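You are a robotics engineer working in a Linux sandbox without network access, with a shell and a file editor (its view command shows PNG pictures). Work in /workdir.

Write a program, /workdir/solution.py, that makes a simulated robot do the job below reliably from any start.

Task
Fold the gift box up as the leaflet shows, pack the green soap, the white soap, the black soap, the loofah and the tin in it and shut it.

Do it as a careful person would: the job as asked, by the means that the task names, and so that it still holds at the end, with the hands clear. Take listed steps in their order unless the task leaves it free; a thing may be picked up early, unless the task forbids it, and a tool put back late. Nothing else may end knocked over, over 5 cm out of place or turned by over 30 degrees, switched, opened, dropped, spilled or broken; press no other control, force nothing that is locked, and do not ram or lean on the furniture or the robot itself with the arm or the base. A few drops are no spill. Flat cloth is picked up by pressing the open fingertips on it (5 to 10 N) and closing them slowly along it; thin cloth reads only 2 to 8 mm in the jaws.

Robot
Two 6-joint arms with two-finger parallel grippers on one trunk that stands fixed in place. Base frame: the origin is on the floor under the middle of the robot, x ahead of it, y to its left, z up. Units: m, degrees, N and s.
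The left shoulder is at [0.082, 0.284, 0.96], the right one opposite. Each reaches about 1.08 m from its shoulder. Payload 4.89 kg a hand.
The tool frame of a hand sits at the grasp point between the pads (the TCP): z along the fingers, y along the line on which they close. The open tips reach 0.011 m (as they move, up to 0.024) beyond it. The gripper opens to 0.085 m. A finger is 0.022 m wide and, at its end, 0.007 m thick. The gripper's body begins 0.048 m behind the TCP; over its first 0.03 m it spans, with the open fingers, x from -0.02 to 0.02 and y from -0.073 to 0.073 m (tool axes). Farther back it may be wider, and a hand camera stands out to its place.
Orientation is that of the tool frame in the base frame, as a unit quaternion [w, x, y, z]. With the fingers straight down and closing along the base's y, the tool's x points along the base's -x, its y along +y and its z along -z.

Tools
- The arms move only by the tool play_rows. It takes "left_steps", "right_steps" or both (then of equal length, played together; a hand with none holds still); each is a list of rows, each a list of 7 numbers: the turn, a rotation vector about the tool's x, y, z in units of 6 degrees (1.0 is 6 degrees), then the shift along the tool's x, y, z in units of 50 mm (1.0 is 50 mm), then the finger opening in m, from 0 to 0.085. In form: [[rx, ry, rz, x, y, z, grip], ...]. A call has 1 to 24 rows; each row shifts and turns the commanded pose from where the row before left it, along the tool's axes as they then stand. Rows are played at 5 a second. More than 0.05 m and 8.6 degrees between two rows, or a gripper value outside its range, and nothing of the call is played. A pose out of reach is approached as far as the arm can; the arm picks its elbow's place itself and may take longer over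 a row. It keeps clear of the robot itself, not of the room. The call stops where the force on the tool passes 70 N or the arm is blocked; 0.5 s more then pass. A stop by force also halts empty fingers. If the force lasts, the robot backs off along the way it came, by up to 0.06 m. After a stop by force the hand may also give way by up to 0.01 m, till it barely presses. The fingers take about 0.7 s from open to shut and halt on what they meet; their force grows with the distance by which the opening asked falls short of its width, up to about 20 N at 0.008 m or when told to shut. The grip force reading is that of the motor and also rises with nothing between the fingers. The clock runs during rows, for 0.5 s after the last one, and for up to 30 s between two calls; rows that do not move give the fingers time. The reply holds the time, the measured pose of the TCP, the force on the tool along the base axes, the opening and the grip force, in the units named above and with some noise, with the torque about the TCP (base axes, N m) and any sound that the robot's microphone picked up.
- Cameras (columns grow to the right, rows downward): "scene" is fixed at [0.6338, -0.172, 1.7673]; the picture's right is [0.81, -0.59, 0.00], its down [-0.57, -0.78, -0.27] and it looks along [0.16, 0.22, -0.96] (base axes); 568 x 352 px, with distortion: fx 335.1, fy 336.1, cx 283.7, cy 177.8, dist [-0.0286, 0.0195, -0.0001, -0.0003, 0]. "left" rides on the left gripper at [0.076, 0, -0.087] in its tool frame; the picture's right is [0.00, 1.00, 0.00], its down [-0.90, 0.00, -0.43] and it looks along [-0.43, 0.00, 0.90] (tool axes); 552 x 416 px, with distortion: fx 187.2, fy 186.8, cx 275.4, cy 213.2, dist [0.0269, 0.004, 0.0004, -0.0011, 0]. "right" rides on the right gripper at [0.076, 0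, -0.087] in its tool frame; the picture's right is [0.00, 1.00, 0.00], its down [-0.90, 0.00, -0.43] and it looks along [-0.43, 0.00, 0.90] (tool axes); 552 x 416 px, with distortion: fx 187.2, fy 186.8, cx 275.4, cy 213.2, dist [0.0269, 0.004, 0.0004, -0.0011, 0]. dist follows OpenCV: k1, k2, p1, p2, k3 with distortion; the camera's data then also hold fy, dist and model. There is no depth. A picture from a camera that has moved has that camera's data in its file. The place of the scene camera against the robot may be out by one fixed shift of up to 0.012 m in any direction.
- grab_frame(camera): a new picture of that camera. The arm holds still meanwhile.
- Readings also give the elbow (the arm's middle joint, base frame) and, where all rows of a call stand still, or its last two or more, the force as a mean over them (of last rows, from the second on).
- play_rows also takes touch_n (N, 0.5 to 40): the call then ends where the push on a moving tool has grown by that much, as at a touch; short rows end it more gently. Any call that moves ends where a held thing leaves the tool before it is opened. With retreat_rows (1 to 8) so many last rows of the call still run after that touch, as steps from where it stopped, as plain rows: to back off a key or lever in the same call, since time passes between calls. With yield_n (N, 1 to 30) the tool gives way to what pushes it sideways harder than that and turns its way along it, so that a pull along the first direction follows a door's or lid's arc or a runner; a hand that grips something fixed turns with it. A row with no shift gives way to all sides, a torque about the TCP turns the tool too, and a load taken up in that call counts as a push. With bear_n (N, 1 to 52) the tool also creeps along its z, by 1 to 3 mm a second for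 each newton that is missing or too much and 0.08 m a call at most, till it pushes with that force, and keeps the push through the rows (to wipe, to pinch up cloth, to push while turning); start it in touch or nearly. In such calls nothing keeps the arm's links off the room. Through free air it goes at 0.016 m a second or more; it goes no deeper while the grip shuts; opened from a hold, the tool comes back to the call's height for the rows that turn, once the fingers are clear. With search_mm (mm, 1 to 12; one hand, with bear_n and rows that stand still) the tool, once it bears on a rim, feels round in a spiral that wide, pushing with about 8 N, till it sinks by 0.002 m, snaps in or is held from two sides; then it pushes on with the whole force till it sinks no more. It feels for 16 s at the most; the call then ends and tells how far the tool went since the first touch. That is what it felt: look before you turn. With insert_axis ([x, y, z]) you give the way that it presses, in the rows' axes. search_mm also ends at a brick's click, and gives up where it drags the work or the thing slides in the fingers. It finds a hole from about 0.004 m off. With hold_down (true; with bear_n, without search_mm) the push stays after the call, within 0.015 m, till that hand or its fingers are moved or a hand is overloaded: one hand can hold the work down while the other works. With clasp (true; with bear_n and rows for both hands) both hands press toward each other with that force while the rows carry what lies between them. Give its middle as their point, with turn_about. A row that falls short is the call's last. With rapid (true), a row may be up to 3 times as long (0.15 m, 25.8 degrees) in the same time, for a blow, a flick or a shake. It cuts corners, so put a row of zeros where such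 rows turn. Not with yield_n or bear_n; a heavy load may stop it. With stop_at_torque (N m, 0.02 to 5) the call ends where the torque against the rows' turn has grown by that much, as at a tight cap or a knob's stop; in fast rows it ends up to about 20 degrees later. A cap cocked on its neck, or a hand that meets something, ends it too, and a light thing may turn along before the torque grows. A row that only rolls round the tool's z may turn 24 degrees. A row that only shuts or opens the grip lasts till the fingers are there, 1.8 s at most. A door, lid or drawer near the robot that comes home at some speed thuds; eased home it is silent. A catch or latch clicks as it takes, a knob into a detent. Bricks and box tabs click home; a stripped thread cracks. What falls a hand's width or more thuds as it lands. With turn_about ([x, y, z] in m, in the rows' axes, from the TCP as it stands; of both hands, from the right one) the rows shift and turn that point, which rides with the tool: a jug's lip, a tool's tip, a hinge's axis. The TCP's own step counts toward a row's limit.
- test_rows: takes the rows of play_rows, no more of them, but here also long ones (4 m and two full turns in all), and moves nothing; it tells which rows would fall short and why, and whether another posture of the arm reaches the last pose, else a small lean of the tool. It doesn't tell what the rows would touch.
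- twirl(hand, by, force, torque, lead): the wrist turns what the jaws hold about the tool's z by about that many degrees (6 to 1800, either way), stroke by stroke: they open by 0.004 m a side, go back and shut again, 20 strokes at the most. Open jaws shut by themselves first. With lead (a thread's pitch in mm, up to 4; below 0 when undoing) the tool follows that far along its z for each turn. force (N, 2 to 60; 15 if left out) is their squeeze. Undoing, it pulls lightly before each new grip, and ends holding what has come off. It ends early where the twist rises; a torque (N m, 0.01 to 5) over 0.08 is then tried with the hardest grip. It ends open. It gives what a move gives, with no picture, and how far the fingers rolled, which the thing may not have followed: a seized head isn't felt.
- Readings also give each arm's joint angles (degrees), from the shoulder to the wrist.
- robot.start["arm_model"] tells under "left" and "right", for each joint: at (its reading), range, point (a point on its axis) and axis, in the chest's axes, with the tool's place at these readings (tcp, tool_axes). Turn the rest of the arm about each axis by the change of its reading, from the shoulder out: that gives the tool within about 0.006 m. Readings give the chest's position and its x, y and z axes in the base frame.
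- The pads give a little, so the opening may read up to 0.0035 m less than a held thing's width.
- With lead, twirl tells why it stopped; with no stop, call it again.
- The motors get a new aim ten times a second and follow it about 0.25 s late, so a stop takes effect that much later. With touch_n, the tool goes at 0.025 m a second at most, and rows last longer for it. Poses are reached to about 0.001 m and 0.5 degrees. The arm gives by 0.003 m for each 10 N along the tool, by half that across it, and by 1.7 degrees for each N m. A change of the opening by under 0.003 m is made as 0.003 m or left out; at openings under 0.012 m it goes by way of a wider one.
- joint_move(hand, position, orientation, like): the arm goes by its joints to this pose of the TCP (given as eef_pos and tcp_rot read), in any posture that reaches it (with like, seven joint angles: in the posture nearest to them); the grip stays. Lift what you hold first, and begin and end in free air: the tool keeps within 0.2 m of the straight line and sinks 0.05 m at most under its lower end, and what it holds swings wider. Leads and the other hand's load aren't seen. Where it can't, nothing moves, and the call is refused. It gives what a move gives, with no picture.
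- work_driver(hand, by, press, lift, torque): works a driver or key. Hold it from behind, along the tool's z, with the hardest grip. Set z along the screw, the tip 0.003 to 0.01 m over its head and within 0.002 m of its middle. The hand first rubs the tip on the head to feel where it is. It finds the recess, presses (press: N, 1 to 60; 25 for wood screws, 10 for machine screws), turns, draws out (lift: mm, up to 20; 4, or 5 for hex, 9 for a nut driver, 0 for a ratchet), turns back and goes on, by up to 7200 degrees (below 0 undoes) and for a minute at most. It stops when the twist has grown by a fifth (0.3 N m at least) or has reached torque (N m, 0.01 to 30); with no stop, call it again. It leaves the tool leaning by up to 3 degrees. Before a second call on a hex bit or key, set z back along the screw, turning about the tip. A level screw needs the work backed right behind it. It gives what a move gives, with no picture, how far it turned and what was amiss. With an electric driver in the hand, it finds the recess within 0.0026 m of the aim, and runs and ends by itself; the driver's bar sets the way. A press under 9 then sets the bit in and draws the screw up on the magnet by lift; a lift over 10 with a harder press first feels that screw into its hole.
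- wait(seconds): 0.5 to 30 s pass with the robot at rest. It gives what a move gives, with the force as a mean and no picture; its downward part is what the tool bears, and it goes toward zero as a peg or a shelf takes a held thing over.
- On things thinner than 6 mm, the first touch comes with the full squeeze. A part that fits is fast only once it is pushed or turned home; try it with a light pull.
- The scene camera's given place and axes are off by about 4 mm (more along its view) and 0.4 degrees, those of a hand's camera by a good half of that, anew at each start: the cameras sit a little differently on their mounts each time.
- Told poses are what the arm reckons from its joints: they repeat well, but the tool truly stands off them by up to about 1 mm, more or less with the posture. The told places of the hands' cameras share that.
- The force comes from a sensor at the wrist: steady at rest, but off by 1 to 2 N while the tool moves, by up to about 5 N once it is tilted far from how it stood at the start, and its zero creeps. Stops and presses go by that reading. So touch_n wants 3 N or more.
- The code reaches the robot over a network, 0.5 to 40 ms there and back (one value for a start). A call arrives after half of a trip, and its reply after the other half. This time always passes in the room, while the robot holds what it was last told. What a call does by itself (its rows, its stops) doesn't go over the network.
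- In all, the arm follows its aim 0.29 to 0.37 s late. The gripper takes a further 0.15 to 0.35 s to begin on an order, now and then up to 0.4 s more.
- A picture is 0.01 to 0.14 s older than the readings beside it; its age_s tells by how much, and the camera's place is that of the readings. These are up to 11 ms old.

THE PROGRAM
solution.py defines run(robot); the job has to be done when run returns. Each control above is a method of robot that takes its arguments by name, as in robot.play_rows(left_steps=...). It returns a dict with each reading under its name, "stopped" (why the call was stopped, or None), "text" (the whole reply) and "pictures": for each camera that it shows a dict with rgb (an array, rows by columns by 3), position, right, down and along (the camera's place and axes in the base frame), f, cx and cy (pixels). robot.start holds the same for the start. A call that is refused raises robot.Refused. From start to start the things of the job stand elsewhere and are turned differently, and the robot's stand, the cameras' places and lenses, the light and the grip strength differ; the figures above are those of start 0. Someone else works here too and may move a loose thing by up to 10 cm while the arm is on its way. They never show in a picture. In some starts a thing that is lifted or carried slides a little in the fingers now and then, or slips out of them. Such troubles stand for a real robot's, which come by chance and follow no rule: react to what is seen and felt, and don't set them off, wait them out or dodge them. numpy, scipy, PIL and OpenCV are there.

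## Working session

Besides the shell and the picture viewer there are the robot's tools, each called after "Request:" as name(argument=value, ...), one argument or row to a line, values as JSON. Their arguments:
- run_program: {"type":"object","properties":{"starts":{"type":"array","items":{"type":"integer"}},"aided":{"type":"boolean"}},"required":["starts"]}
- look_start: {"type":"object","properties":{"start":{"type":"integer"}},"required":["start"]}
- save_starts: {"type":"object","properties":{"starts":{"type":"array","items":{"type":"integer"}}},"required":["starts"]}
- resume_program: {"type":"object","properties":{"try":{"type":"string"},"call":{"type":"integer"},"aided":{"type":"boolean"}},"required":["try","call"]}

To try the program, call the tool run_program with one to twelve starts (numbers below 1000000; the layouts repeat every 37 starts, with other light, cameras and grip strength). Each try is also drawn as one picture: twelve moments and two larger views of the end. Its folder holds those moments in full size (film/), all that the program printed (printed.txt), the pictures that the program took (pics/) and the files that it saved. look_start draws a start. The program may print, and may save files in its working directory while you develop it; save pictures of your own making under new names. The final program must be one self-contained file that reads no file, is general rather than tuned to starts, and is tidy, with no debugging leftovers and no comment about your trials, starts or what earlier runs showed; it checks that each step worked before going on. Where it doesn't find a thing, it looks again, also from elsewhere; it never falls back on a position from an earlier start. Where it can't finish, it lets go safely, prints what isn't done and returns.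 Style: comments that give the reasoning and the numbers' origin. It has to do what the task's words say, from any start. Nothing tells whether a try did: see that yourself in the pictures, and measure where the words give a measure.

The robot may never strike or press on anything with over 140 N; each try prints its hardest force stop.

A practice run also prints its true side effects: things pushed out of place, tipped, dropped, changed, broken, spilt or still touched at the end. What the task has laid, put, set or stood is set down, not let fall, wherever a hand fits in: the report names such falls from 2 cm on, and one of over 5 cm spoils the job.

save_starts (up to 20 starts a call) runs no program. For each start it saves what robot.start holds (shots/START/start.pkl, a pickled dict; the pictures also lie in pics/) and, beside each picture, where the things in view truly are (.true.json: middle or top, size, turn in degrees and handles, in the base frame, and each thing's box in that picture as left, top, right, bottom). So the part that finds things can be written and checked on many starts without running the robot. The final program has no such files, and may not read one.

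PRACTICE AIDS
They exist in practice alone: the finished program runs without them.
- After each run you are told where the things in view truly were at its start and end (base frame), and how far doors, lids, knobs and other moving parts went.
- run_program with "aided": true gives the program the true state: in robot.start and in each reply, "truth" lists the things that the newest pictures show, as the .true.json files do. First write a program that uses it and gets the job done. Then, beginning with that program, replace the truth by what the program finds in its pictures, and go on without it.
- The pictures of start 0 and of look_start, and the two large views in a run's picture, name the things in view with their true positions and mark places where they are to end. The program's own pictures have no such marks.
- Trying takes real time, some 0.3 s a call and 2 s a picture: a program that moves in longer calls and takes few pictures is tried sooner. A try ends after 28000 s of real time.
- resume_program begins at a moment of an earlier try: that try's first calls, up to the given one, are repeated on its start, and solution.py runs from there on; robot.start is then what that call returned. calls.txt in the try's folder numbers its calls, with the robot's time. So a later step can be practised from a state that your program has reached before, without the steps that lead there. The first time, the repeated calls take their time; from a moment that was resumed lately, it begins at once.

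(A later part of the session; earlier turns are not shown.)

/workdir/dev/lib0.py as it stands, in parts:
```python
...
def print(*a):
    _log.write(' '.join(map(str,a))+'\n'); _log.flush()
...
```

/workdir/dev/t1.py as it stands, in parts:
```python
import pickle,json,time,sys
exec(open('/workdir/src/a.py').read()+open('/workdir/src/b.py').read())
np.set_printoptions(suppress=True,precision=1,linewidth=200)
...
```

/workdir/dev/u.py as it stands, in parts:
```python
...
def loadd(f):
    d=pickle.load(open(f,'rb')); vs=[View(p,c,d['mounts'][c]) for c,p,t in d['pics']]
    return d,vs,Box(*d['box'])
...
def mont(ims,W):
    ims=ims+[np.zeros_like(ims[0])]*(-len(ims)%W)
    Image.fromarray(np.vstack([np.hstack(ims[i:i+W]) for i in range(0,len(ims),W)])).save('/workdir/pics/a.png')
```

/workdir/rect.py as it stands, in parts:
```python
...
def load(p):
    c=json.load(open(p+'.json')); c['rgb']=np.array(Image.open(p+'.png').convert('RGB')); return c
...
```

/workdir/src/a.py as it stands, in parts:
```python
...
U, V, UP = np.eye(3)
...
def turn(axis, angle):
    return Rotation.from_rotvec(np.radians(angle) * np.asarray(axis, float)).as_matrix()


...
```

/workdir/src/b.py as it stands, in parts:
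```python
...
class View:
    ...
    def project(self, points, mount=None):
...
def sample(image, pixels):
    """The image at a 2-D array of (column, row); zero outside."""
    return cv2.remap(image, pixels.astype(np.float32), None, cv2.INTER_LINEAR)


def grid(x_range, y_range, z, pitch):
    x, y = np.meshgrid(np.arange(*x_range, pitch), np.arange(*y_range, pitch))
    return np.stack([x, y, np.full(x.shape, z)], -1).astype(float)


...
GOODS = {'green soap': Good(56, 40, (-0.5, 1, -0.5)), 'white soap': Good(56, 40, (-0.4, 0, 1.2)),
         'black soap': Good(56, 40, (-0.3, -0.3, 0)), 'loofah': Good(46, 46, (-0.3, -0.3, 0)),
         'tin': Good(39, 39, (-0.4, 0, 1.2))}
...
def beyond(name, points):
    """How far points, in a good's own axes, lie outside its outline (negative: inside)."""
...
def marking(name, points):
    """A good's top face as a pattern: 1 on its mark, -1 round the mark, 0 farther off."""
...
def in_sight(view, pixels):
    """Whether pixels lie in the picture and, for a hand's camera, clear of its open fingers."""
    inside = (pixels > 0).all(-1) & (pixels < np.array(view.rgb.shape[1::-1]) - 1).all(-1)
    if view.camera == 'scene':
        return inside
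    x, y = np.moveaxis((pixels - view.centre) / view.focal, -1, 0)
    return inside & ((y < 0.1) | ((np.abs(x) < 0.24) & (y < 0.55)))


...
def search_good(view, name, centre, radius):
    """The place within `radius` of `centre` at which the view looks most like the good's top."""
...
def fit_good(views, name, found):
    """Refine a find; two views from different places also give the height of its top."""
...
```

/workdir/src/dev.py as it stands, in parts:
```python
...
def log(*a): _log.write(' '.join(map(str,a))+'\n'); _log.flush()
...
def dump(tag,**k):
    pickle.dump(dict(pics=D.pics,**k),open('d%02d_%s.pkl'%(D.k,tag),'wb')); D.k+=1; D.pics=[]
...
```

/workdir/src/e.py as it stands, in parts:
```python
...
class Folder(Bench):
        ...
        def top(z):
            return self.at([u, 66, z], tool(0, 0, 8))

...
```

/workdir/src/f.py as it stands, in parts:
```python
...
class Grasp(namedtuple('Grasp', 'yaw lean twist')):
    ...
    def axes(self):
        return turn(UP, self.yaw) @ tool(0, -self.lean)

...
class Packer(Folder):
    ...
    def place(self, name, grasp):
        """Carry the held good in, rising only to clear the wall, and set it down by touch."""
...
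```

```bash
cd /workdir; ./L 4 | grep -v "felt\|^locate" | cut -c1-200
```

```text
== 050_start2
edge (625.9,5.8,740.3)
look #27 t=36 box=(702.6,-61.0) -6.7 err=(-0.4,0.0) -0.3 sh=0.94 
look #35 t=48 box=(693.8,-61.7) -2.6 err=(-0.5,0.4) -0.3 sh=0.96 
look #43 t=60 box=(687.5,-60.0) -1.5 err=(-0.5,0.4) -0.3 sh=0.96 
look #51 t=72 box=(686.3,-61.0) -0.0 err=(-0.5,0.4) -0.3 sh=0.97 
FS #66 t=111 box=(686.2,-61.9) -0.3 err=(-0.8,0.5) -0.3 sh=0.95 FS=92
NS #76 t=142 box=(688.4,-62.1) 0.4 err=(-0.7,0.4) -0.2 sh=0.96 FS=92 NS=92
NBE #89 t=180 box=(688.8,-61.9) 0.4 err=(-0.7,0.4) -0.3 sh=0.94 FS=89 NS=89
  ears [np.int64(89), np.int64(86)]
NFE #104 t=223 box=(689.8,-62.2) 0.7 err=(-1.1,0.1) -0.3 sh=0.96 FS=92 NS=89
  ears [np.int64(89), np.int64(89)]
  grip l 0 -> 21.9 F=20
   !! #127 heard: click, click
FW #133 t=283 box=(691.7,-62.9) 0.8 err=(-0.2,-0.3) -0.7 sh=0.95 FS=93 NS=91 FW=88/89
BW #143 t=308 box=(693.3,-62.2) -0.0 err=(-0.7,-0.4) -0.8 sh=0.97 FS=93 NS=92 FW=88/89 BW=44 LID=-0/-0
  grip r 0 -> 2.7 F=21
  grip r 0 -> 2.7 F=20
NWG #167 t=375 box=(694.4,-63.5) -0.8 err=(-0.6,-0.7) -0.0 sh=0.93 FS=93 NS=93 FW=88/89 BW=44 LID=0/0 NWG=88/88 FWG=89/87 FL=-5/-9
  grip r 0 -> 2.7 F=20
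FL #182 t=409 box=(694.3,-59.9) -0.9 err=(-0.7,-0.6) -0.1 sh=0.93 FS=93 NS=92 FW=88/89 BW=42 LID=0/-0 NWG=89/88 FWG=90/87 FL=70/66
  grip l 4 -> 9.5 F=18
look #190 t=420 box=(739.3,9.0) -0.7 err=(-0.7,-0.7) -0.7 sh=0.96 FS=93 NS=92 FW=88/89 BW=41 LID=1/-0 NWG=89/88 FWG=90/87 FL=69/66
  grip l 30 -> 39.9 F=22
  pick (-87.8,0.0,0.0) green true=(-21.6,255.7,26.7) y-87 tilt0 err=(0.7,-0.9,-2.5) m=0.79 w=39.9 (-21.1,254.3,12.2)
  grip l 30 -> 39.9 F=23
  pick (-98.8,0.0,0.0) white true=(65.4,254.8,26.7) y-97 tilt0 err=(1.6,-0.9,-1.0) m=0.80 w=39.9 (66.0,254.8,11.4)
  grip l 46 -> 55.9 F=23
  pick (3.0,0.0,90.0) black true=(154.4,253.0,26.7) y-86 tilt0 err=(1.2,0.3,-3.6) m=0.87 w=55.9 (156.1,252.7,11.3)
   !! #235 stopped in row 18 (left hand): the held thing left the tool; the commanded pose is now the measured one
  grip l 46 -> 55.9 F=23
  pick (-91.2,0.0,90.0) black true=(-31.9,121.6,17.7) y180 tilt0 err=(0.0,-0.6,-2.1) m=0.79 w=55.9 (-32.0,120.4,2.6)
  grip l 36 -> 37.6 F=2
  pick None loofa true=(117.4,336.5,26.7) y-90 tilt0 err=(1.1,-0.1,-0.3) m=0.85 w=62.1 (118.7,336.3,75.2)
  grip l 36 -> 37.6 F=3
  pick None loofa true=(117.4,336.5,26.7) y-91 tilt0 err=(1.2,-0.2,-0.4) m=0.86 w=62.4 (118.1,336.2,75.1)
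  pick None loofa true=(117.4,335.5,26.7) y-91 tilt0 err=(1.3,0.7,-0.4) m=0.85 w=62.4 (118.9,335.4,75.5)
  pick None loofa true=(117.4,335.5,26.7) y-91 tilt0 err=(1.4,-0.2,-0.4) m=0.85 w=62.4 (118.7,335.4,74.8)
  grip l 36 -> 31.3 F=11
  pick None loofa true=(117.4,335.5,26.7) y-91 tilt0 err=(1.4,0.1,-0.5) m=0.85 w=62.4 (118.3,335.2,75.2)
  pick None loofa true=(118.4,336.5,26.7) y-91 tilt0 err=(0.7,-1.3,-1.1) m=0.86 w=62.7 (118.4,335.9,74.6)
   !! #328 stopped in row 1 (left hand): the held thing left the tool; the commanded pose is now the measured one
  grip l 36 -> 37.6 F=2
  pick None loofa true=(118.4,336.5,26.7) y-91 tilt0 err=(0.6,-0.6,-0.6) m=0.86 w=62.4 (119.0,335.7,75.0)
  pick None loofa true=(118.4,335.5,26.7) y-91 tilt0 err=(0.6,0.2,-0.7) m=0.86 w=62.4 (118.7,335.6,75.3)
<run_path>.Trouble: the loofah could not be packed ['run', 'pack', 'pack_good']
  fail #342 l p=(118.7,335.6,75.3) F=(-1.3,0.1,-1.0) w=62.4 r p=(-1.6,-328.7,260.1) F=(-1.0,0.1,1.2) w=85.0 FL=66 FWG=87
== 050_start6
edge (625.6,3.4,739.5)
look #27 t=38 box=(686.6,-60.5) -0.6 err=(-0.8,0.0) -0.3 sh=0.93 
FS #42 t=76 box=(686.1,-61.1) -1.3 err=(-0.7,0.4) -0.3 sh=0.91 FS=93
NS #52 t=107 box=(688.4,-61.5) -0.6 err=(-0.8,0.5) -0.1 sh=0.92 FS=93 NS=92
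NBE #65 t=145 box=(688.7,-61.6) -0.5 err=(-0.9,0.5) -0.3 sh=0.93 FS=90 NS=89
  ears [np.int64(89), np.int64(89)]
NFE #80 t=189 box=(689.3,-61.3) -0.3 err=(-0.9,0.3) -0.1 sh=0.94 FS=93 NS=89
  ears [np.int64(92), np.int64(86)]
  grip l 0 -> 21.1 F=28
   !! #104 heard: click, click
FW #110 t=249 box=(690.1,-62.0) -0.3 err=(-0.9,0.3) -0.3 sh=0.96 FS=93 NS=91 FW=88/89
BW #120 t=274 box=(691.6,-61.2) -1.3 err=(-0.4,-0.4) 0.2 sh=0.98 FS=93 NS=92 FW=88/89 BW=44 LID=0/0
  grip r 0 -> 2.9 F=27
  grip r 0 -> 2.9 F=28
NWG #144 t=341 box=(692.2,-63.0) -2.1 err=(-0.8,-0.2) 0.3 sh=0.95 FS=93 NS=93 FW=88/89 BW=44 LID=1/0 NWG=88/88 FWG=90/88 FL=-7/-10
  grip r 0 -> 2.9 F=28
FL #159 t=374 box=(693.4,-57.2) -1.2 err=(-0.6,-0.4) 0.3 sh=0.94 FS=93 NS=92 FW=88/89 BW=41 LID=0/-0 NWG=89/88 FWG=90/88 FL=69/66
  grip l 4 -> 9.6 F=22
look #167 t=384 box=(738.7,7.9) -0.5 err=(-1.3,-0.3) -0.5 sh=0.97 FS=93 NS=92 FW=88/89 BW=40 LID=1/-0 NWG=90/88 FWG=91/88 FL=69/66
  grip l 30 -> 40.0 F=28
  pick (-83.9,0.0,0.0) green true=(15.1,232.2,27.5) y-83 tilt0 err=(-0.9,-0.1,-3.1) m=0.77 w=40.0 (15.2,231.3,11.9)
  grip l 30 -> 40.0 F=29
  pick (-94.8,0.0,0.0) white true=(103.0,236.1,27.5) y-94 tilt0 err=(-0.9,0.4,-2.1) m=0.80 w=40.0 (103.1,236.4,11.8)
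  grip l 46 -> 56.0 F=30
  pick (6.9,0.0,90.0) black true=(190.0,240.9,27.5) y-82 tilt0 err=(0.8,0.7,-3.9) m=0.86 w=56.0 (189.8,241.7,11.4)
  pick None loofa true=(148.2,321.5,27.5) y-87 tilt0 err=(0.1,0.7,-0.2) m=0.82 w=61.6 (147.9,322.3,75.1)
  pick None loofa true=(148.2,321.5,27.5) y-86 tilt0 err=(0.2,0.5,-0.5) m=0.82 w=62.1 (147.8,321.9,75.2)
  pick None loofa true=(148.2,320.5,27.5) y-86 tilt0 err=(0.6,1.1,-0.8) m=0.82 w=62.1 (149.0,321.6,75.5)
  pick None loofa true=(148.2,320.5,27.5) y-86 tilt0 err=(0.1,0.4,0.0) m=0.82 w=61.6 (148.5,320.7,74.8)
  pick None loofa true=(148.2,320.5,27.5) y-85 tilt0 err=(0.3,-0.1,-0.4) m=0.83 w=61.6 (147.8,320.8,74.8)
   !! #282 stopped in row 1 (left hand): the held thing left the tool; the commanded pose is now the measured one
  pick None loofa true=(148.3,319.5,27.5) y-84 tilt0 err=(0.3,1.2,-0.3) m=0.82 w=62.1 (148.2,320.2,75.1)
  pick None loofa true=(148.3,318.5,27.5) y-84 tilt0 err=(0.2,1.1,-0.6) m=0.82 w=62.1 (148.3,319.5,75.3)
  pick None loofa true=(148.3,318.5,27.5) y-83 tilt0 err=(0.2,0.8,-0.1) m=0.82 w=62.1 (148.0,319.3,75.0)
<run_path>.Trouble: the loofah could not be packed ['run', 'pack', 'pack_good']
  fail #307 l p=(148.0,319.3,75.0) F=(-0.1,0.8,-0.5) w=62.1 r p=(-0.8,-328.1,259.8) F=(-1.7,-0.0,0.0) w=84.8 FL=66 FWG=88
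== 050_start7
edge (626.0,-1.3,740.5)
look #27 t=36 box=(687.8,-60.7) 3.8 err=(0.1,0.5) 0.1 sh=0.92 
look #35 t=48 box=(686.7,-59.9) -0.4 err=(0.0,0.6) 0.0 sh=0.93 
FS #50 t=88 box=(685.8,-60.9) -1.1 err=(0.1,0.4) 0.0 sh=0.94 FS=92
NS #60 t=118 box=(688.2,-61.5) -0.2 err=(-0.1,0.1) 0.1 sh=0.96 FS=92 NS=92
NBE #73 t=157 box=(688.6,-61.4) -0.1 err=(-0.0,0.7) 0.1 sh=0.96 FS=89 NS=89
  ears [np.int64(89), np.int64(89)]
NFE #88 t=200 box=(689.1,-61.6) 0.1 err=(0.1,0.8) 0.1 sh=0.96 FS=92 NS=90
  ears [np.int64(89), np.int64(89)]
   !! #104 stopped in row 7 (left hand): the held thing left the tool; the commanded pose is now the measured one
   !! #105 stopped in row 1 (left hand): the held thing left the tool; the commanded pose is now the measured one
  grip l 0 -> 13.6 F=31
   !! #112 heard: click, click
FW #118 t=260 box=(690.5,-63.0) 0.2 err=(-0.1,0.1) -0.0 sh=0.94 FS=93 NS=91 FW=88/89 WT=88/85 IW=91/94
BW #128 t=287 box=(692.2,-62.0) -0.6 err=(0.2,-0.2) 0.2 sh=0.95 FS=93 NS=92 FW=89/89 WT=88/85 IW=91/94 BW=44 LID=0/-0
  grip r 0 -> 2.7 F=33
  grip r 0 -> 2.7 F=34
NWG #152 t=354 box=(692.8,-63.0) -0.6 err=(-0.2,-0.2) 1.0 sh=0.92 FS=93 NS=93 FW=89/89 WT=88/85 IW=91/94 BW=43 LID=1/0 NWG=88/87 FWG=88/87 FL=-7/-10
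  grip r 0 -> 2.7 F=33
FL #167 t=387 box=(693.0,-58.8) -0.7 err=(0.0,-0.0) 0.0 sh=0.93 FS=92 NS=94 FW=88/89 BW=40 LID=-0/-0 NWG=89/87 FWG=89/87 FL=68/66
  grip l 4 -> 9.5 F=27
look #175 t=398 box=(738.5,9.6) 0.0 err=(-0.5,-0.6) 0.0 sh=0.97 FS=92 NS=93 FW=88/89 BW=40 LID=0/-1 NWG=89/87 FWG=89/87 FL=68/66
  grip l 30 -> 40.1 F=33
  pick (-90.5,0.0,0.0) green true=(22.5,246.4,26.5) y-91 tilt0 err=(0.8,-0.7,-1.3) m=0.80 w=40.1 (22.5,245.7,10.8)
  grip l 30 -> 40.1 F=35
  pick (-101.6,0.0,0.0) white true=(110.5,239.4,26.5) y-101 tilt0 err=(0.2,-1.2,-1.8) m=0.83 w=40.1 (109.9,238.8,11.0)
  grip l 46 -> 56.1 F=35
  pick (0.4,0.0,90.0) black true=(199.5,231.3,26.5) y-90 tilt0 err=(-0.4,0.5,-1.0) m=0.90 w=56.1 (198.4,232.0,10.5)
  pick None loofa true=(168.6,316.4,26.5) y-95 tilt0 err=(-1.0,1.2,2.4) m=0.87 w=62.6 (168.7,317.3,74.2)
  pick None loofa true=(168.6,316.4,26.5) y-96 tilt0 err=(-0.9,0.2,2.0) m=0.87 w=61.9 (167.5,317.1,75.2)
  pick None loofa true=(168.6,316.4,26.5) y-97 tilt0 err=(-1.0,0.3,2.3) m=0.86 w=61.5 (167.7,316.1,74.9)
  pick None loofa true=(168.6,315.4,26.5) y-98 tilt0 err=(-1.0,0.5,2.4) m=0.87 w=61.9 (167.8,315.7,75.4)
  pick None loofa true=(168.6,315.4,26.5) y-99 tilt0 err=(-1.0,0.0,2.8) m=0.87 w=62.6 (167.2,316.0,75.3)
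  pick None loofa true=(168.6,315.4,26.5) y-99 tilt0 err=(-0.8,0.2,2.7) m=0.86 w=62.6 (168.2,315.3,76.0)
  pick None loofa true=(168.6,314.4,26.5) y-99 tilt0 err=(-0.6,0.4,2.4) m=0.87 w=61.5 (167.2,314.7,75.6)
  pick None loofa true=(168.6,314.4,26.5) y-99 tilt0 err=(-0.9,-0.0,2.5) m=0.86 w=61.5 (167.7,314.5,74.7)
<run_path>.Trouble: the loofah could not be packed ['run', 'pack', 'pack_good']
  fail #314 l p=(167.7,314.5,74.7) F=(0.0,0.2,-0.3) w=61.5 r p=(0.6,-328.7,259.5) F=(0.6,-0.1,0.7) w=85.0 
== 050_start9
edge (626.4,1.0,739.9)
look #27 t=36 box=(695.3,-59.9) -4.4 err=(-0.1,-0.6) 0.1 sh=0.95 
look #35 t=48 box=(691.1,-61.2) -1.3 err=(0.3,-0.6) -0.1 sh=0.95 
look #43 t=60 box=(688.0,-59.4) -0.8 err=(0.3,-0.3) 0.0 sh=0.96 
FS #58 t=100 box=(687.7,-60.4) -1.1 err=(0.3,-0.3) 0.1 sh=0.95 FS=92
NS #68 t=130 box=(689.5,-60.3) -0.4 err=(0.1,-0.2) -0.1 sh=0.95 FS=93 NS=92
NBE #81 t=168 box=(689.8,-60.0) -0.3 err=(0.3,-0.5) -0.1 sh=0.96 FS=90 NS=88
  ears [np.int64(89), np.int64(86)]
NFE #96 t=211 box=(689.6,-60.2) -0.2 err=(0.2,-0.7) 0.1 sh=0.96 FS=92 NS=91
  ears [np.int64(89), np.int64(89)]
   !! #112 stopped in row 5 (left hand): the held thing left the tool; the commanded pose is now the measured one
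  grip l 0 -> 19.8 F=25
   !! #119 heard: click, click
FW #125 t=270 box=(690.0,-61.2) 0.1 err=(-0.0,-0.8) 0.1 sh=0.96 FS=93 NS=92 FW=88/89
BW #135 t=295 box=(691.4,-60.1) -0.9 err=(0.4,-0.8) 0.7 sh=0.96 FS=93 NS=92 FW=89/89 BW=44 LID=-0/-0
  grip r 0 -> 2.7 F=27
  grip r 0 -> 2.7 F=27
NWG #159 t=362 box=(692.1,-61.5) -1.3 err=(0.1,-0.8) 0.3 sh=0.94 FS=93 NS=93 FW=88/89 BW=43 LID=0/-0 NWG=88/87 FWG=88/87 FL=-5/-9
  grip r 0 -> 2.7 F=26
FL #174 t=396 box=(692.3,-58.0) -1.4 err=(0.3,-1.2) 0.2 sh=0.92 FS=93 NS=94 FW=88/89 BW=41 LID=-0/-0 NWG=89/87 FWG=89/87 FL=69/66
  grip l 4 -> 9.5 F=17
look #182 t=406 box=(739.6,9.6) 0.2 err=(-0.4,-1.1) 0.2 sh=0.97 FS=92 NS=93 FW=89/89 BW=40 LID=0/-0 NWG=89/87 FWG=89/87 FL=69/66
<run_path>.Trouble: the green soap was not found ['run', 'pack', 'pack_good', 'g', 'locate']
  fail #195 l p=(200.5,81.2,125.7) F=(0.5,-0.5,0.2) w=84.7 r p=(-1.6,-328.7,259.9) F=(-0.3,2.5,0.4) w=84.7 FL=66
```

```bash
cd /workdir && cat > dev/t5.py <<'EOF'
exec(open('/workdir/dev/u.py').read())
d,vs,b=loadd(glob.glob('/workdir/runs/050_start9/d*fail*')[0])
for v,(c,p,t) in zip(vs,d['pics']):
    T={x['name']:x for x in t}
    ctr=v.place+[0,-26,0]; ctr[2]=764
    out=[]
    for n in GOODS:
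        f=search_good(v,n,ctr,170)
        e=np.linalg.norm(f.top[:2]-1000*np.array(T[n]['centre'][:2])) if n in T else 999
        out.append('%s %.2f %s'%(n[:3],f.match,'ok' if e<12 else 'X'))
    print(out)
mont([v.rgb.astype(np.uint8) for v in vs[:6]],3)
EOF
python3 dev/t5.py
```

```text
['gre 0.41 X', 'whi 0.79 ok', 'bla 0.78 ok', 'loo 0.85 ok', 'tin 0.86 ok']
['gre 0.09 X', 'whi 0.58 X', 'bla 0.35 X', 'loo 0.51 X', 'tin 0.39 X']
['gre 0.40 X', 'whi 0.60 X', 'bla 0.56 X', 'loo 0.44 X', 'tin 0.50 X']
['gre 0.40 X', 'whi 0.79 ok', 'bla 0.79 ok', 'loo 0.85 ok', 'tin 0.84 ok']
['gre 0.10 X', 'whi 0.64 X', 'bla 0.42 X', 'loo 0.83 ok', 'tin 0.38 X']
['gre 0.08 X', 'whi 0.35 X', 'bla 0.38 X', 'loo 0.43 X', 'tin 0.35 X']
```

View /workdir/pics/a.png

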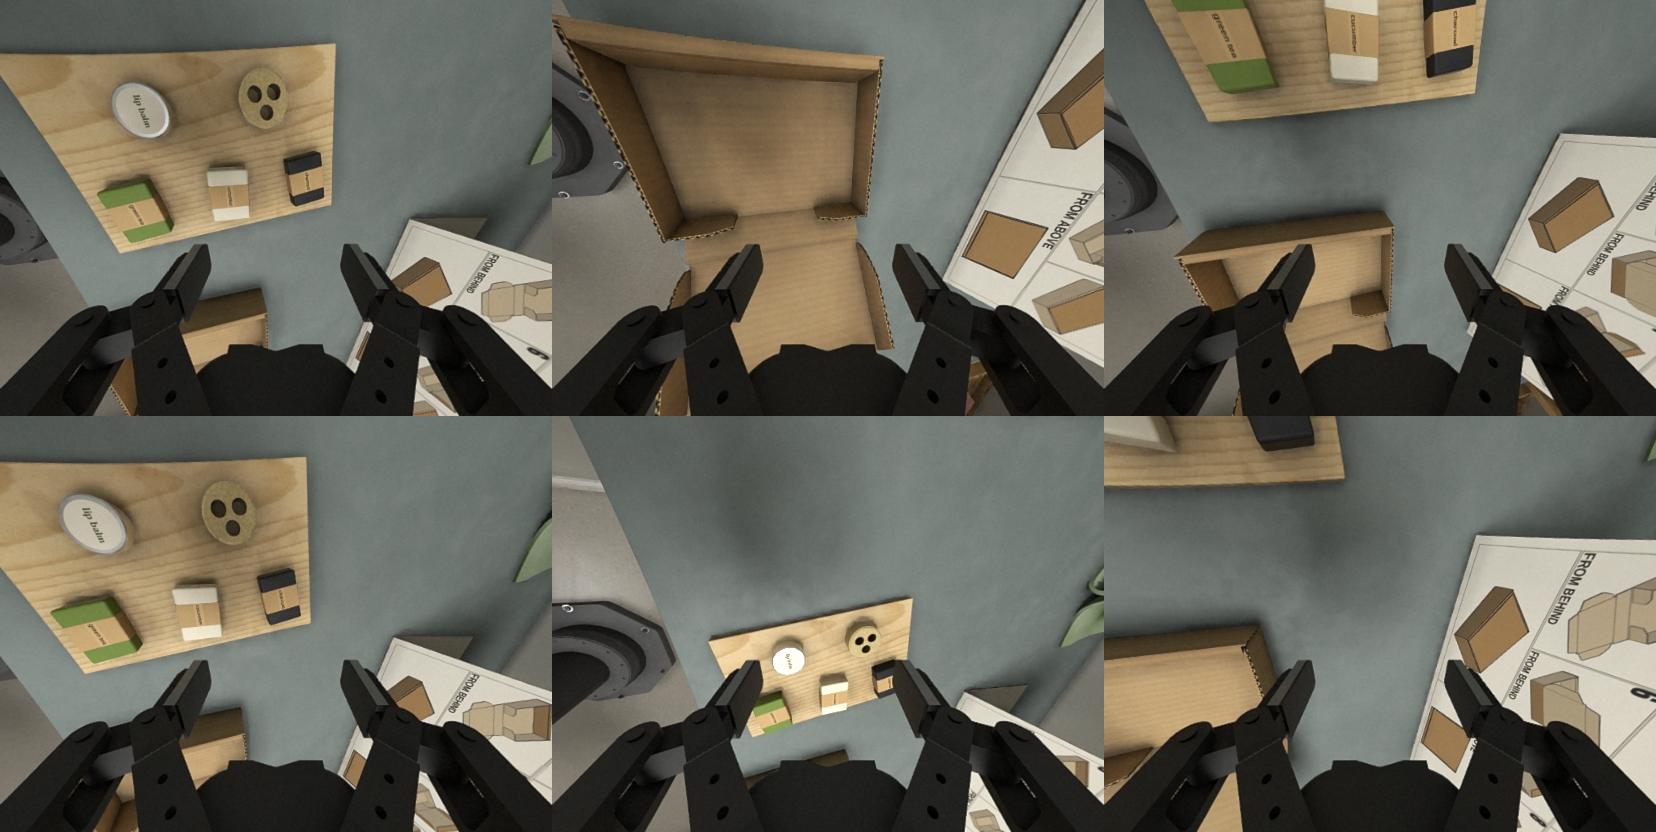

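```bash
cd /workdir && python3 - <<'EOF'
s=open('src/b.py').read()
a="    return inside & ((y < 0.1) | ((np.abs(x) < 0.24) & (y < 0.55)))"
assert a in s
s=s.replace(a,"    return inside & (y < np.where(np.abs(x) < 0.3, 0.62, 0.13 + np.maximum(np.abs(x) - 0.55, 0) / 2))")
open('src/b.py','w').write(s)
EOF
cat > dev/t6.py <<'EOF'
exec(open('/workdir/dev/u.py').read())
cv2.setNumThreads(1)
from multiprocessing import Pool
def feats(v,n,f):
    sp=grid((-36,36.1),(-36,36.1),0,1.2).reshape(-1,3); o=beyond(n,sp); m=marking(n,sp)
    c=np.log(sample(v.rgb,v.project(f.top+sp@turn(UP,f.yaw).T)[None])[0]+12)
    regs=[(m==1)&(o<-2),(m==-1)&(o<-2),(o>2)&(o<7)]
    return [np.median(c[r],0) if r.any() else np.zeros(3) for r in regs]
def one(a):
    f,i=a; d,vs,b=loadd(f); v=vs[i]; T={x['name']:x for x in d['pics'][i][2]}
    ctr=v.place+v.axes[2]*(764-v.place[2])/v.axes[2][2]*.3; ctr[2]=764; out=[]
    for n in GOODS:
        g=search_good(v,n,ctr,200)
        if g.match<.4: continue
        e={k:np.linalg.norm(g.top[:2]-1000*np.array(T[k]['centre'][:2])) for k in GOODS if k in T}
        ok=e.get(n,99)<12; other=[k for k in e if k!=n and e[k]<30]
        h=fit_good([v],n,g)
        out.append((f[-28:],i,n,ok,other,g.match,h.match,g.top,feats(v,n,h)))
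    return out
jobs=[]
for f in sorted(glob.glob('/workdir/runs/04[468]*/d*pkl')+glob.glob('/workdir/runs/050*/d*fail*pkl')):
    d=pickle.load(open(f,'rb'))['pics']; idx=[i for i,p in enumerate(d) if p[0]=='left']
    jobs+=[(f,i) for i in idx[:15]+idx[-4:]*(len(idx)>19)]
print(len(jobs))
with Pool(2) as p: R=sum(p.map(one,jobs),[])
pickle.dump(R,open('/workdir/dev/R.pkl','wb'))
EOF
time python3 dev/t6.py; cat > dev/t7.py <<'EOF'
import pickle,numpy as np
np.set_printoptions(suppress=True,precision=2,linewidth=200)
R=pickle.load(open('/workdir/dev/R.pkl','rb'))
for n in ('green soap','white soap','black soap','loofah','tin'):
    T=[r for r in R if r[2]==n and r[3]]; F=sorted([r for r in R if r[2]==n and not r[3]],key=lambda r:-r[5])
    print(n,len(T),'match',np.percentile([r[5] for r in T],[0,5,25,50]),'fit',np.percentile([r[6] for r in T],[0,5,25,50]))
    k=2 if n=='tin' else 1
    D=np.array([r[8][0]-r[8][k] for r in T]); W=np.array([[r[8][0][0]-r[8][0][2],r[8][k][0]-r[8][k][2]] for r in T])
    print('  mark-rest',np.percentile(D,2,0),np.median(D,0),np.percentile(D,98,0),'warm',np.percentile(W,2,0),np.percentile(W,98,0))
    for r in F[:5]: print('   F %.2f %.2f'%r[5:7],r[4],r[7][:2].round(),r[8][0]-r[8][k],np.array([r[8][0][0]-r[8][0][2],r[8][k][0]-r[8][k][2]]))
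EOF
python3 dev/t7.py
```

```text
104
green soap 44 match [0.42 0.65 0.71 0.75] fit [0.74 0.76 0.77 0.78]
  mark-rest [-0.5  -0.2  -0.46] [-0.45 -0.17 -0.39] [-0.4  -0.12 -0.34] warm [0.35 0.42] [0.47 0.51]
white soap 43 match [0.59 0.73 0.79 0.82] fit [0.75 0.76 0.79 0.86]
  mark-rest [0.08 0.22 0.44] [0.16 0.28 0.5 ] [0.22 0.37 0.59] warm [0.02 0.41] [0.2  0.53]
   F 0.60 0.62 [] [806. 206.] [-0.13  0.01  0.19] [0.09 0.41]
   F 0.57 0.64 [] [646.  23.] [0.2  0.32 0.62] [0.26 0.68]
   F 0.56 0.57 [] [817. 299.] [0.1  0.13 0.19] [0.26 0.35]
   F 0.56 0.57 [] [858. 287.] [0.1  0.13 0.22] [0.32 0.44]
   F 0.56 0.56 [] [817. 299.] [0.09 0.11 0.18] [0.27 0.36]
black soap 49 match [0.42 0.43 0.67 0.77] fit [0.67 0.71 0.84 0.88]
  mark-rest [-1.24 -1.07 -0.77] [-1.16 -1.   -0.71] [-0.96 -0.8  -0.55] warm [-0.05  0.42] [0.1  0.53]
   F 0.60 0.78 [] [916. 247.] [-1.23 -1.05 -0.75] [-0.    0.48]
   F 0.56 0.65 [] [894. 217.] [-0.69 -0.59 -0.34] [0.1  0.45]
   F 0.49 0.51 [] [1072.   70.] [-0.59 -0.66 -0.65] [0.15 0.09]
   F 0.48 0.52 [] [724. 316.] [-0.2  -0.21 -0.22] [0.37 0.35]
   F 0.48 0.53 ['white soap'] [800. 264.] [-0.44 -0.52 -0.68] [0.39 0.15]
loofah 69 match [0.52 0.71 0.82 0.84] fit [0.54 0.71 0.85 0.87]
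  mark-rest [-1.69 -1.74 -1.79] [-1.08 -1.11 -1.14] [-0.8  -0.82 -0.78] warm [0.33 0.32] [0.59 0.47]
   F 0.56 0.56 [] [ 658. -119.] [-0.4  -0.45 -0.55] [0.53 0.38]
   F 0.56 0.56 [] [653. -50.] [-0.34 -0.35 -0.39] [0.5  0.45]
   F 0.56 0.54 [] [ 661. -122.] [-0.3  -0.35 -0.44] [0.51 0.37]
   F 0.55 0.55 [] [652. -50.] [-0.35 -0.34 -0.34] [0.46 0.46]
   F 0.55 0.55 [] [651. -50.] [-0.32 -0.33 -0.38] [0.46 0.41]
tin 65 match [0.52 0.76 0.83 0.83] fit [0.55 0.83 0.86 0.87]
  mark-rest [0.12 0.21 0.41] [0.24 0.34 0.53] [0.63 0.75 0.93] warm [0.02 0.34] [0.14 0.45]
   F 0.64 0.68 ['green soap'] [696. -90.] [0.48 0.28 0.42] [0.43 0.37]
   F 0.63 0.66 ['green soap'] [697. -41.] [0.45 0.29 0.39] [0.43 0.37]
   F 0.61 0.70 ['green soap'] [689. -16.] [0.44 0.27 0.36] [0.48 0.4 ]
   F 0.61 0.68 ['green soap'] [693. -18.] [0.48 0.29 0.43] [0.48 0.43]
   F 0.61 0.65 ['green soap'] [693. -16.] [0.47 0.28 0.41] [0.45 0.39]
real	1m24.052s
user	2m44.299s
sys	0m1.552s
```

```bash
cd /workdir && for s in 2 6 7; do echo == $s; grep "felt\|^locate\|!!" runs/050_start$s/log.txt | sed -n '1,22p' | cut -c1-110; done; sed -n 238,256p runs/050_start2/calls.txt | tr '\n' ';'
```

```text
== 2
   !! #127 heard: click, click
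locate #195 t=428 green true=(-21.6,255.7,26.7) y-86 tilt0 err=(0.9,-0.6,-2.7) m=0.80
  felt (-21.2,254.4,8.8)
  felt (-48.7,-25.9,6.1)
locate #209 t=456 green true=(-48.9,-24.7,20.7) y-90 tilt0 err=(0.4,0.6,3.3) m=0.78
locate #211 t=460 white true=(66.4,254.9,26.7) y-97 tilt0 err=(1.0,-0.8,-2.7) m=0.87
  felt (66.3,254.5,8.7)
  felt (49.6,-26.5,5.4)
locate #225 t=487 white true=(49.1,-26.4,20.7) y-89 tilt0 err=(0.6,0.2,3.3) m=0.87
locate #227 t=492 black true=(154.4,253.0,26.7) y-85 tilt0 err=(1.3,0.1,-2.7) m=0.88
  felt (156.0,252.8,8.9)
   !! #235 stopped in row 18 (left hand): the held thing left the tool; the commanded pose is now the measured
locate #239 t=514 black true=(-32.9,121.5,17.7) y180 tilt0 err=(1.5,-2.0,6.3) m=0.80
  felt (-31.6,120.6,-0.1)
  felt (-32.7,29.0,5.4)
locate #253 t=539 black true=(-32.7,29.5,20.7) y180 tilt0 err=(0.5,2.9,3.3) m=0.72
locate #255 t=544 loofa true=(117.4,336.5,26.7) y-90 tilt0 err=(0.8,-0.5,-2.7) m=0.88
  felt (118.8,336.6,9.1)
locate #266 t=565 loofa true=(117.4,336.5,26.7) y-90 tilt0 err=(0.9,-0.4,-2.7) m=0.88
  felt (117.9,336.3,9.0)
locate #277 t=585 loofa true=(117.4,336.5,26.7) y-91 tilt0 err=(1.1,-0.6,-2.7) m=0.88
  felt (118.5,335.0,9.1)
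== 6
   !! #104 heard: click, click
locate #172 t=392 green true=(14.1,232.2,27.5) y-83 tilt0 err=(0.2,0.2,-3.5) m=0.78
  felt (15.1,231.5,9.1)
  felt (-49.2,-25.9,5.9)
locate #186 t=420 green true=(-49.5,-25.4,21.5) y-90 tilt0 err=(0.8,1.2,2.5) m=0.77
locate #188 t=425 white true=(102.0,236.0,27.5) y-94 tilt0 err=(0.4,0.5,-3.5) m=0.86
  felt (102.7,236.2,9.0)
  felt (48.1,-26.4,5.8)
locate #202 t=452 white true=(47.5,-26.5,21.5) y-90 tilt0 err=(0.3,1.3,2.5) m=0.87
locate #204 t=456 black true=(190.0,240.9,27.5) y-82 tilt0 err=(0.9,0.6,-3.5) m=0.87
  felt (189.6,241.7,9.0)
  felt (-33.8,30.3,5.4)
locate #218 t=486 black true=(-34.0,28.8,21.5) y180 tilt0 err=(0.2,0.3,2.5) m=0.72
locate #220 t=491 loofa true=(148.2,321.5,27.5) y-87 tilt0 err=(-0.3,0.5,-3.5) m=0.84
  felt (148.2,322.4,9.1)
locate #231 t=512 loofa true=(148.2,321.5,27.5) y-87 tilt0 err=(-0.1,0.2,-3.5) m=0.85
  felt (148.0,322.0,9.1)
locate #242 t=534 loofa true=(148.2,321.5,27.5) y-86 tilt0 err=(0.2,-0.2,-3.5) m=0.84
  felt (148.8,321.5,8.9)
locate #253 t=556 loofa true=(148.2,320.5,27.5) y-86 tilt0 err=(-0.3,0.1,-3.5) m=0.84
  felt (149.0,320.6,9.1)
locate #264 t=577 loofa true=(148.2,320.5,27.5) y-86 tilt0 err=(-0.1,-0.5,-3.5) m=0.84
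== 7
   !! #104 stopped in row 7 (left hand): the held thing left the tool; the commanded pose is now the measured 
   !! #105 stopped in row 1 (left hand): the held thing left the tool; the commanded pose is now the measured 
   !! #112 heard: click, click
locate #180 t=406 green true=(24.5,246.4,26.5) y-91 tilt0 err=(-1.4,-0.6,-2.5) m=0.81
  felt (22.9,246.1,7.7)
  felt (-48.5,-26.7,4.8)
locate #194 t=434 green true=(-48.5,-26.6,20.5) y-90 tilt0 err=(-0.8,0.8,3.5) m=0.79
locate #196 t=438 white true=(111.5,239.4,26.5) y-102 tilt0 err=(-0.8,-1.1,-2.5) m=0.88
  felt (110.1,238.4,7.9)
  felt (49.3,-26.2,5.1)
locate #210 t=466 white true=(49.5,-25.6,20.5) y-90 tilt0 err=(-1.2,1.4,3.5) m=0.87
locate #212 t=470 black true=(199.5,232.3,26.5) y-90 tilt0 err=(-0.8,-0.8,-2.5) m=0.90
  felt (198.3,232.2,7.9)
  felt (-33.5,28.7,4.4)
locate #226 t=500 black true=(-33.5,27.4,20.5) y-180 tilt0 err=(-0.5,4.6,3.5) m=0.71
locate #228 t=505 loofa true=(168.6,317.4,26.5) y-95 tilt0 err=(-1.3,-0.3,-2.5) m=0.92
  felt (169.0,316.9,7.9)
locate #239 t=526 loofa true=(168.6,316.4,26.5) y-95 tilt0 err=(-1.2,-0.2,-2.5) m=0.92
  felt (167.2,317.3,7.7)
locate #250 t=548 loofa true=(168.6,316.4,26.5) y-96 tilt0 err=(-1.4,-0.1,-2.5) m=0.91
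  felt (167.7,316.5,7.7)
locate #261 t=570 loofa true=(168.6,316.4,26.5) y-97 tilt0 err=(-1.4,-0.9,-2.5) m=0.92
238 497.0 s grab_frame;239 498.5 s play_rows;240 501.0 s play_rows;241 503.3 s play_rows;242 504.2 s play_rows;243 505.5 s play_rows;244 509.9 s play_rows;245 511.1 s play_rows;246 512.0 s play_rows;247 512.1 s test_rows;248 513.6 s play_rows;249 513.6 s grab_frame;250 515.3 s test_rows;251 517.2 s play_rows;252 517.2 s grab_frame;253 518.8 s play_rows;254 521.5 s play_rows;255 524.0 s play_rows;256 525.0 s play_rows;
```

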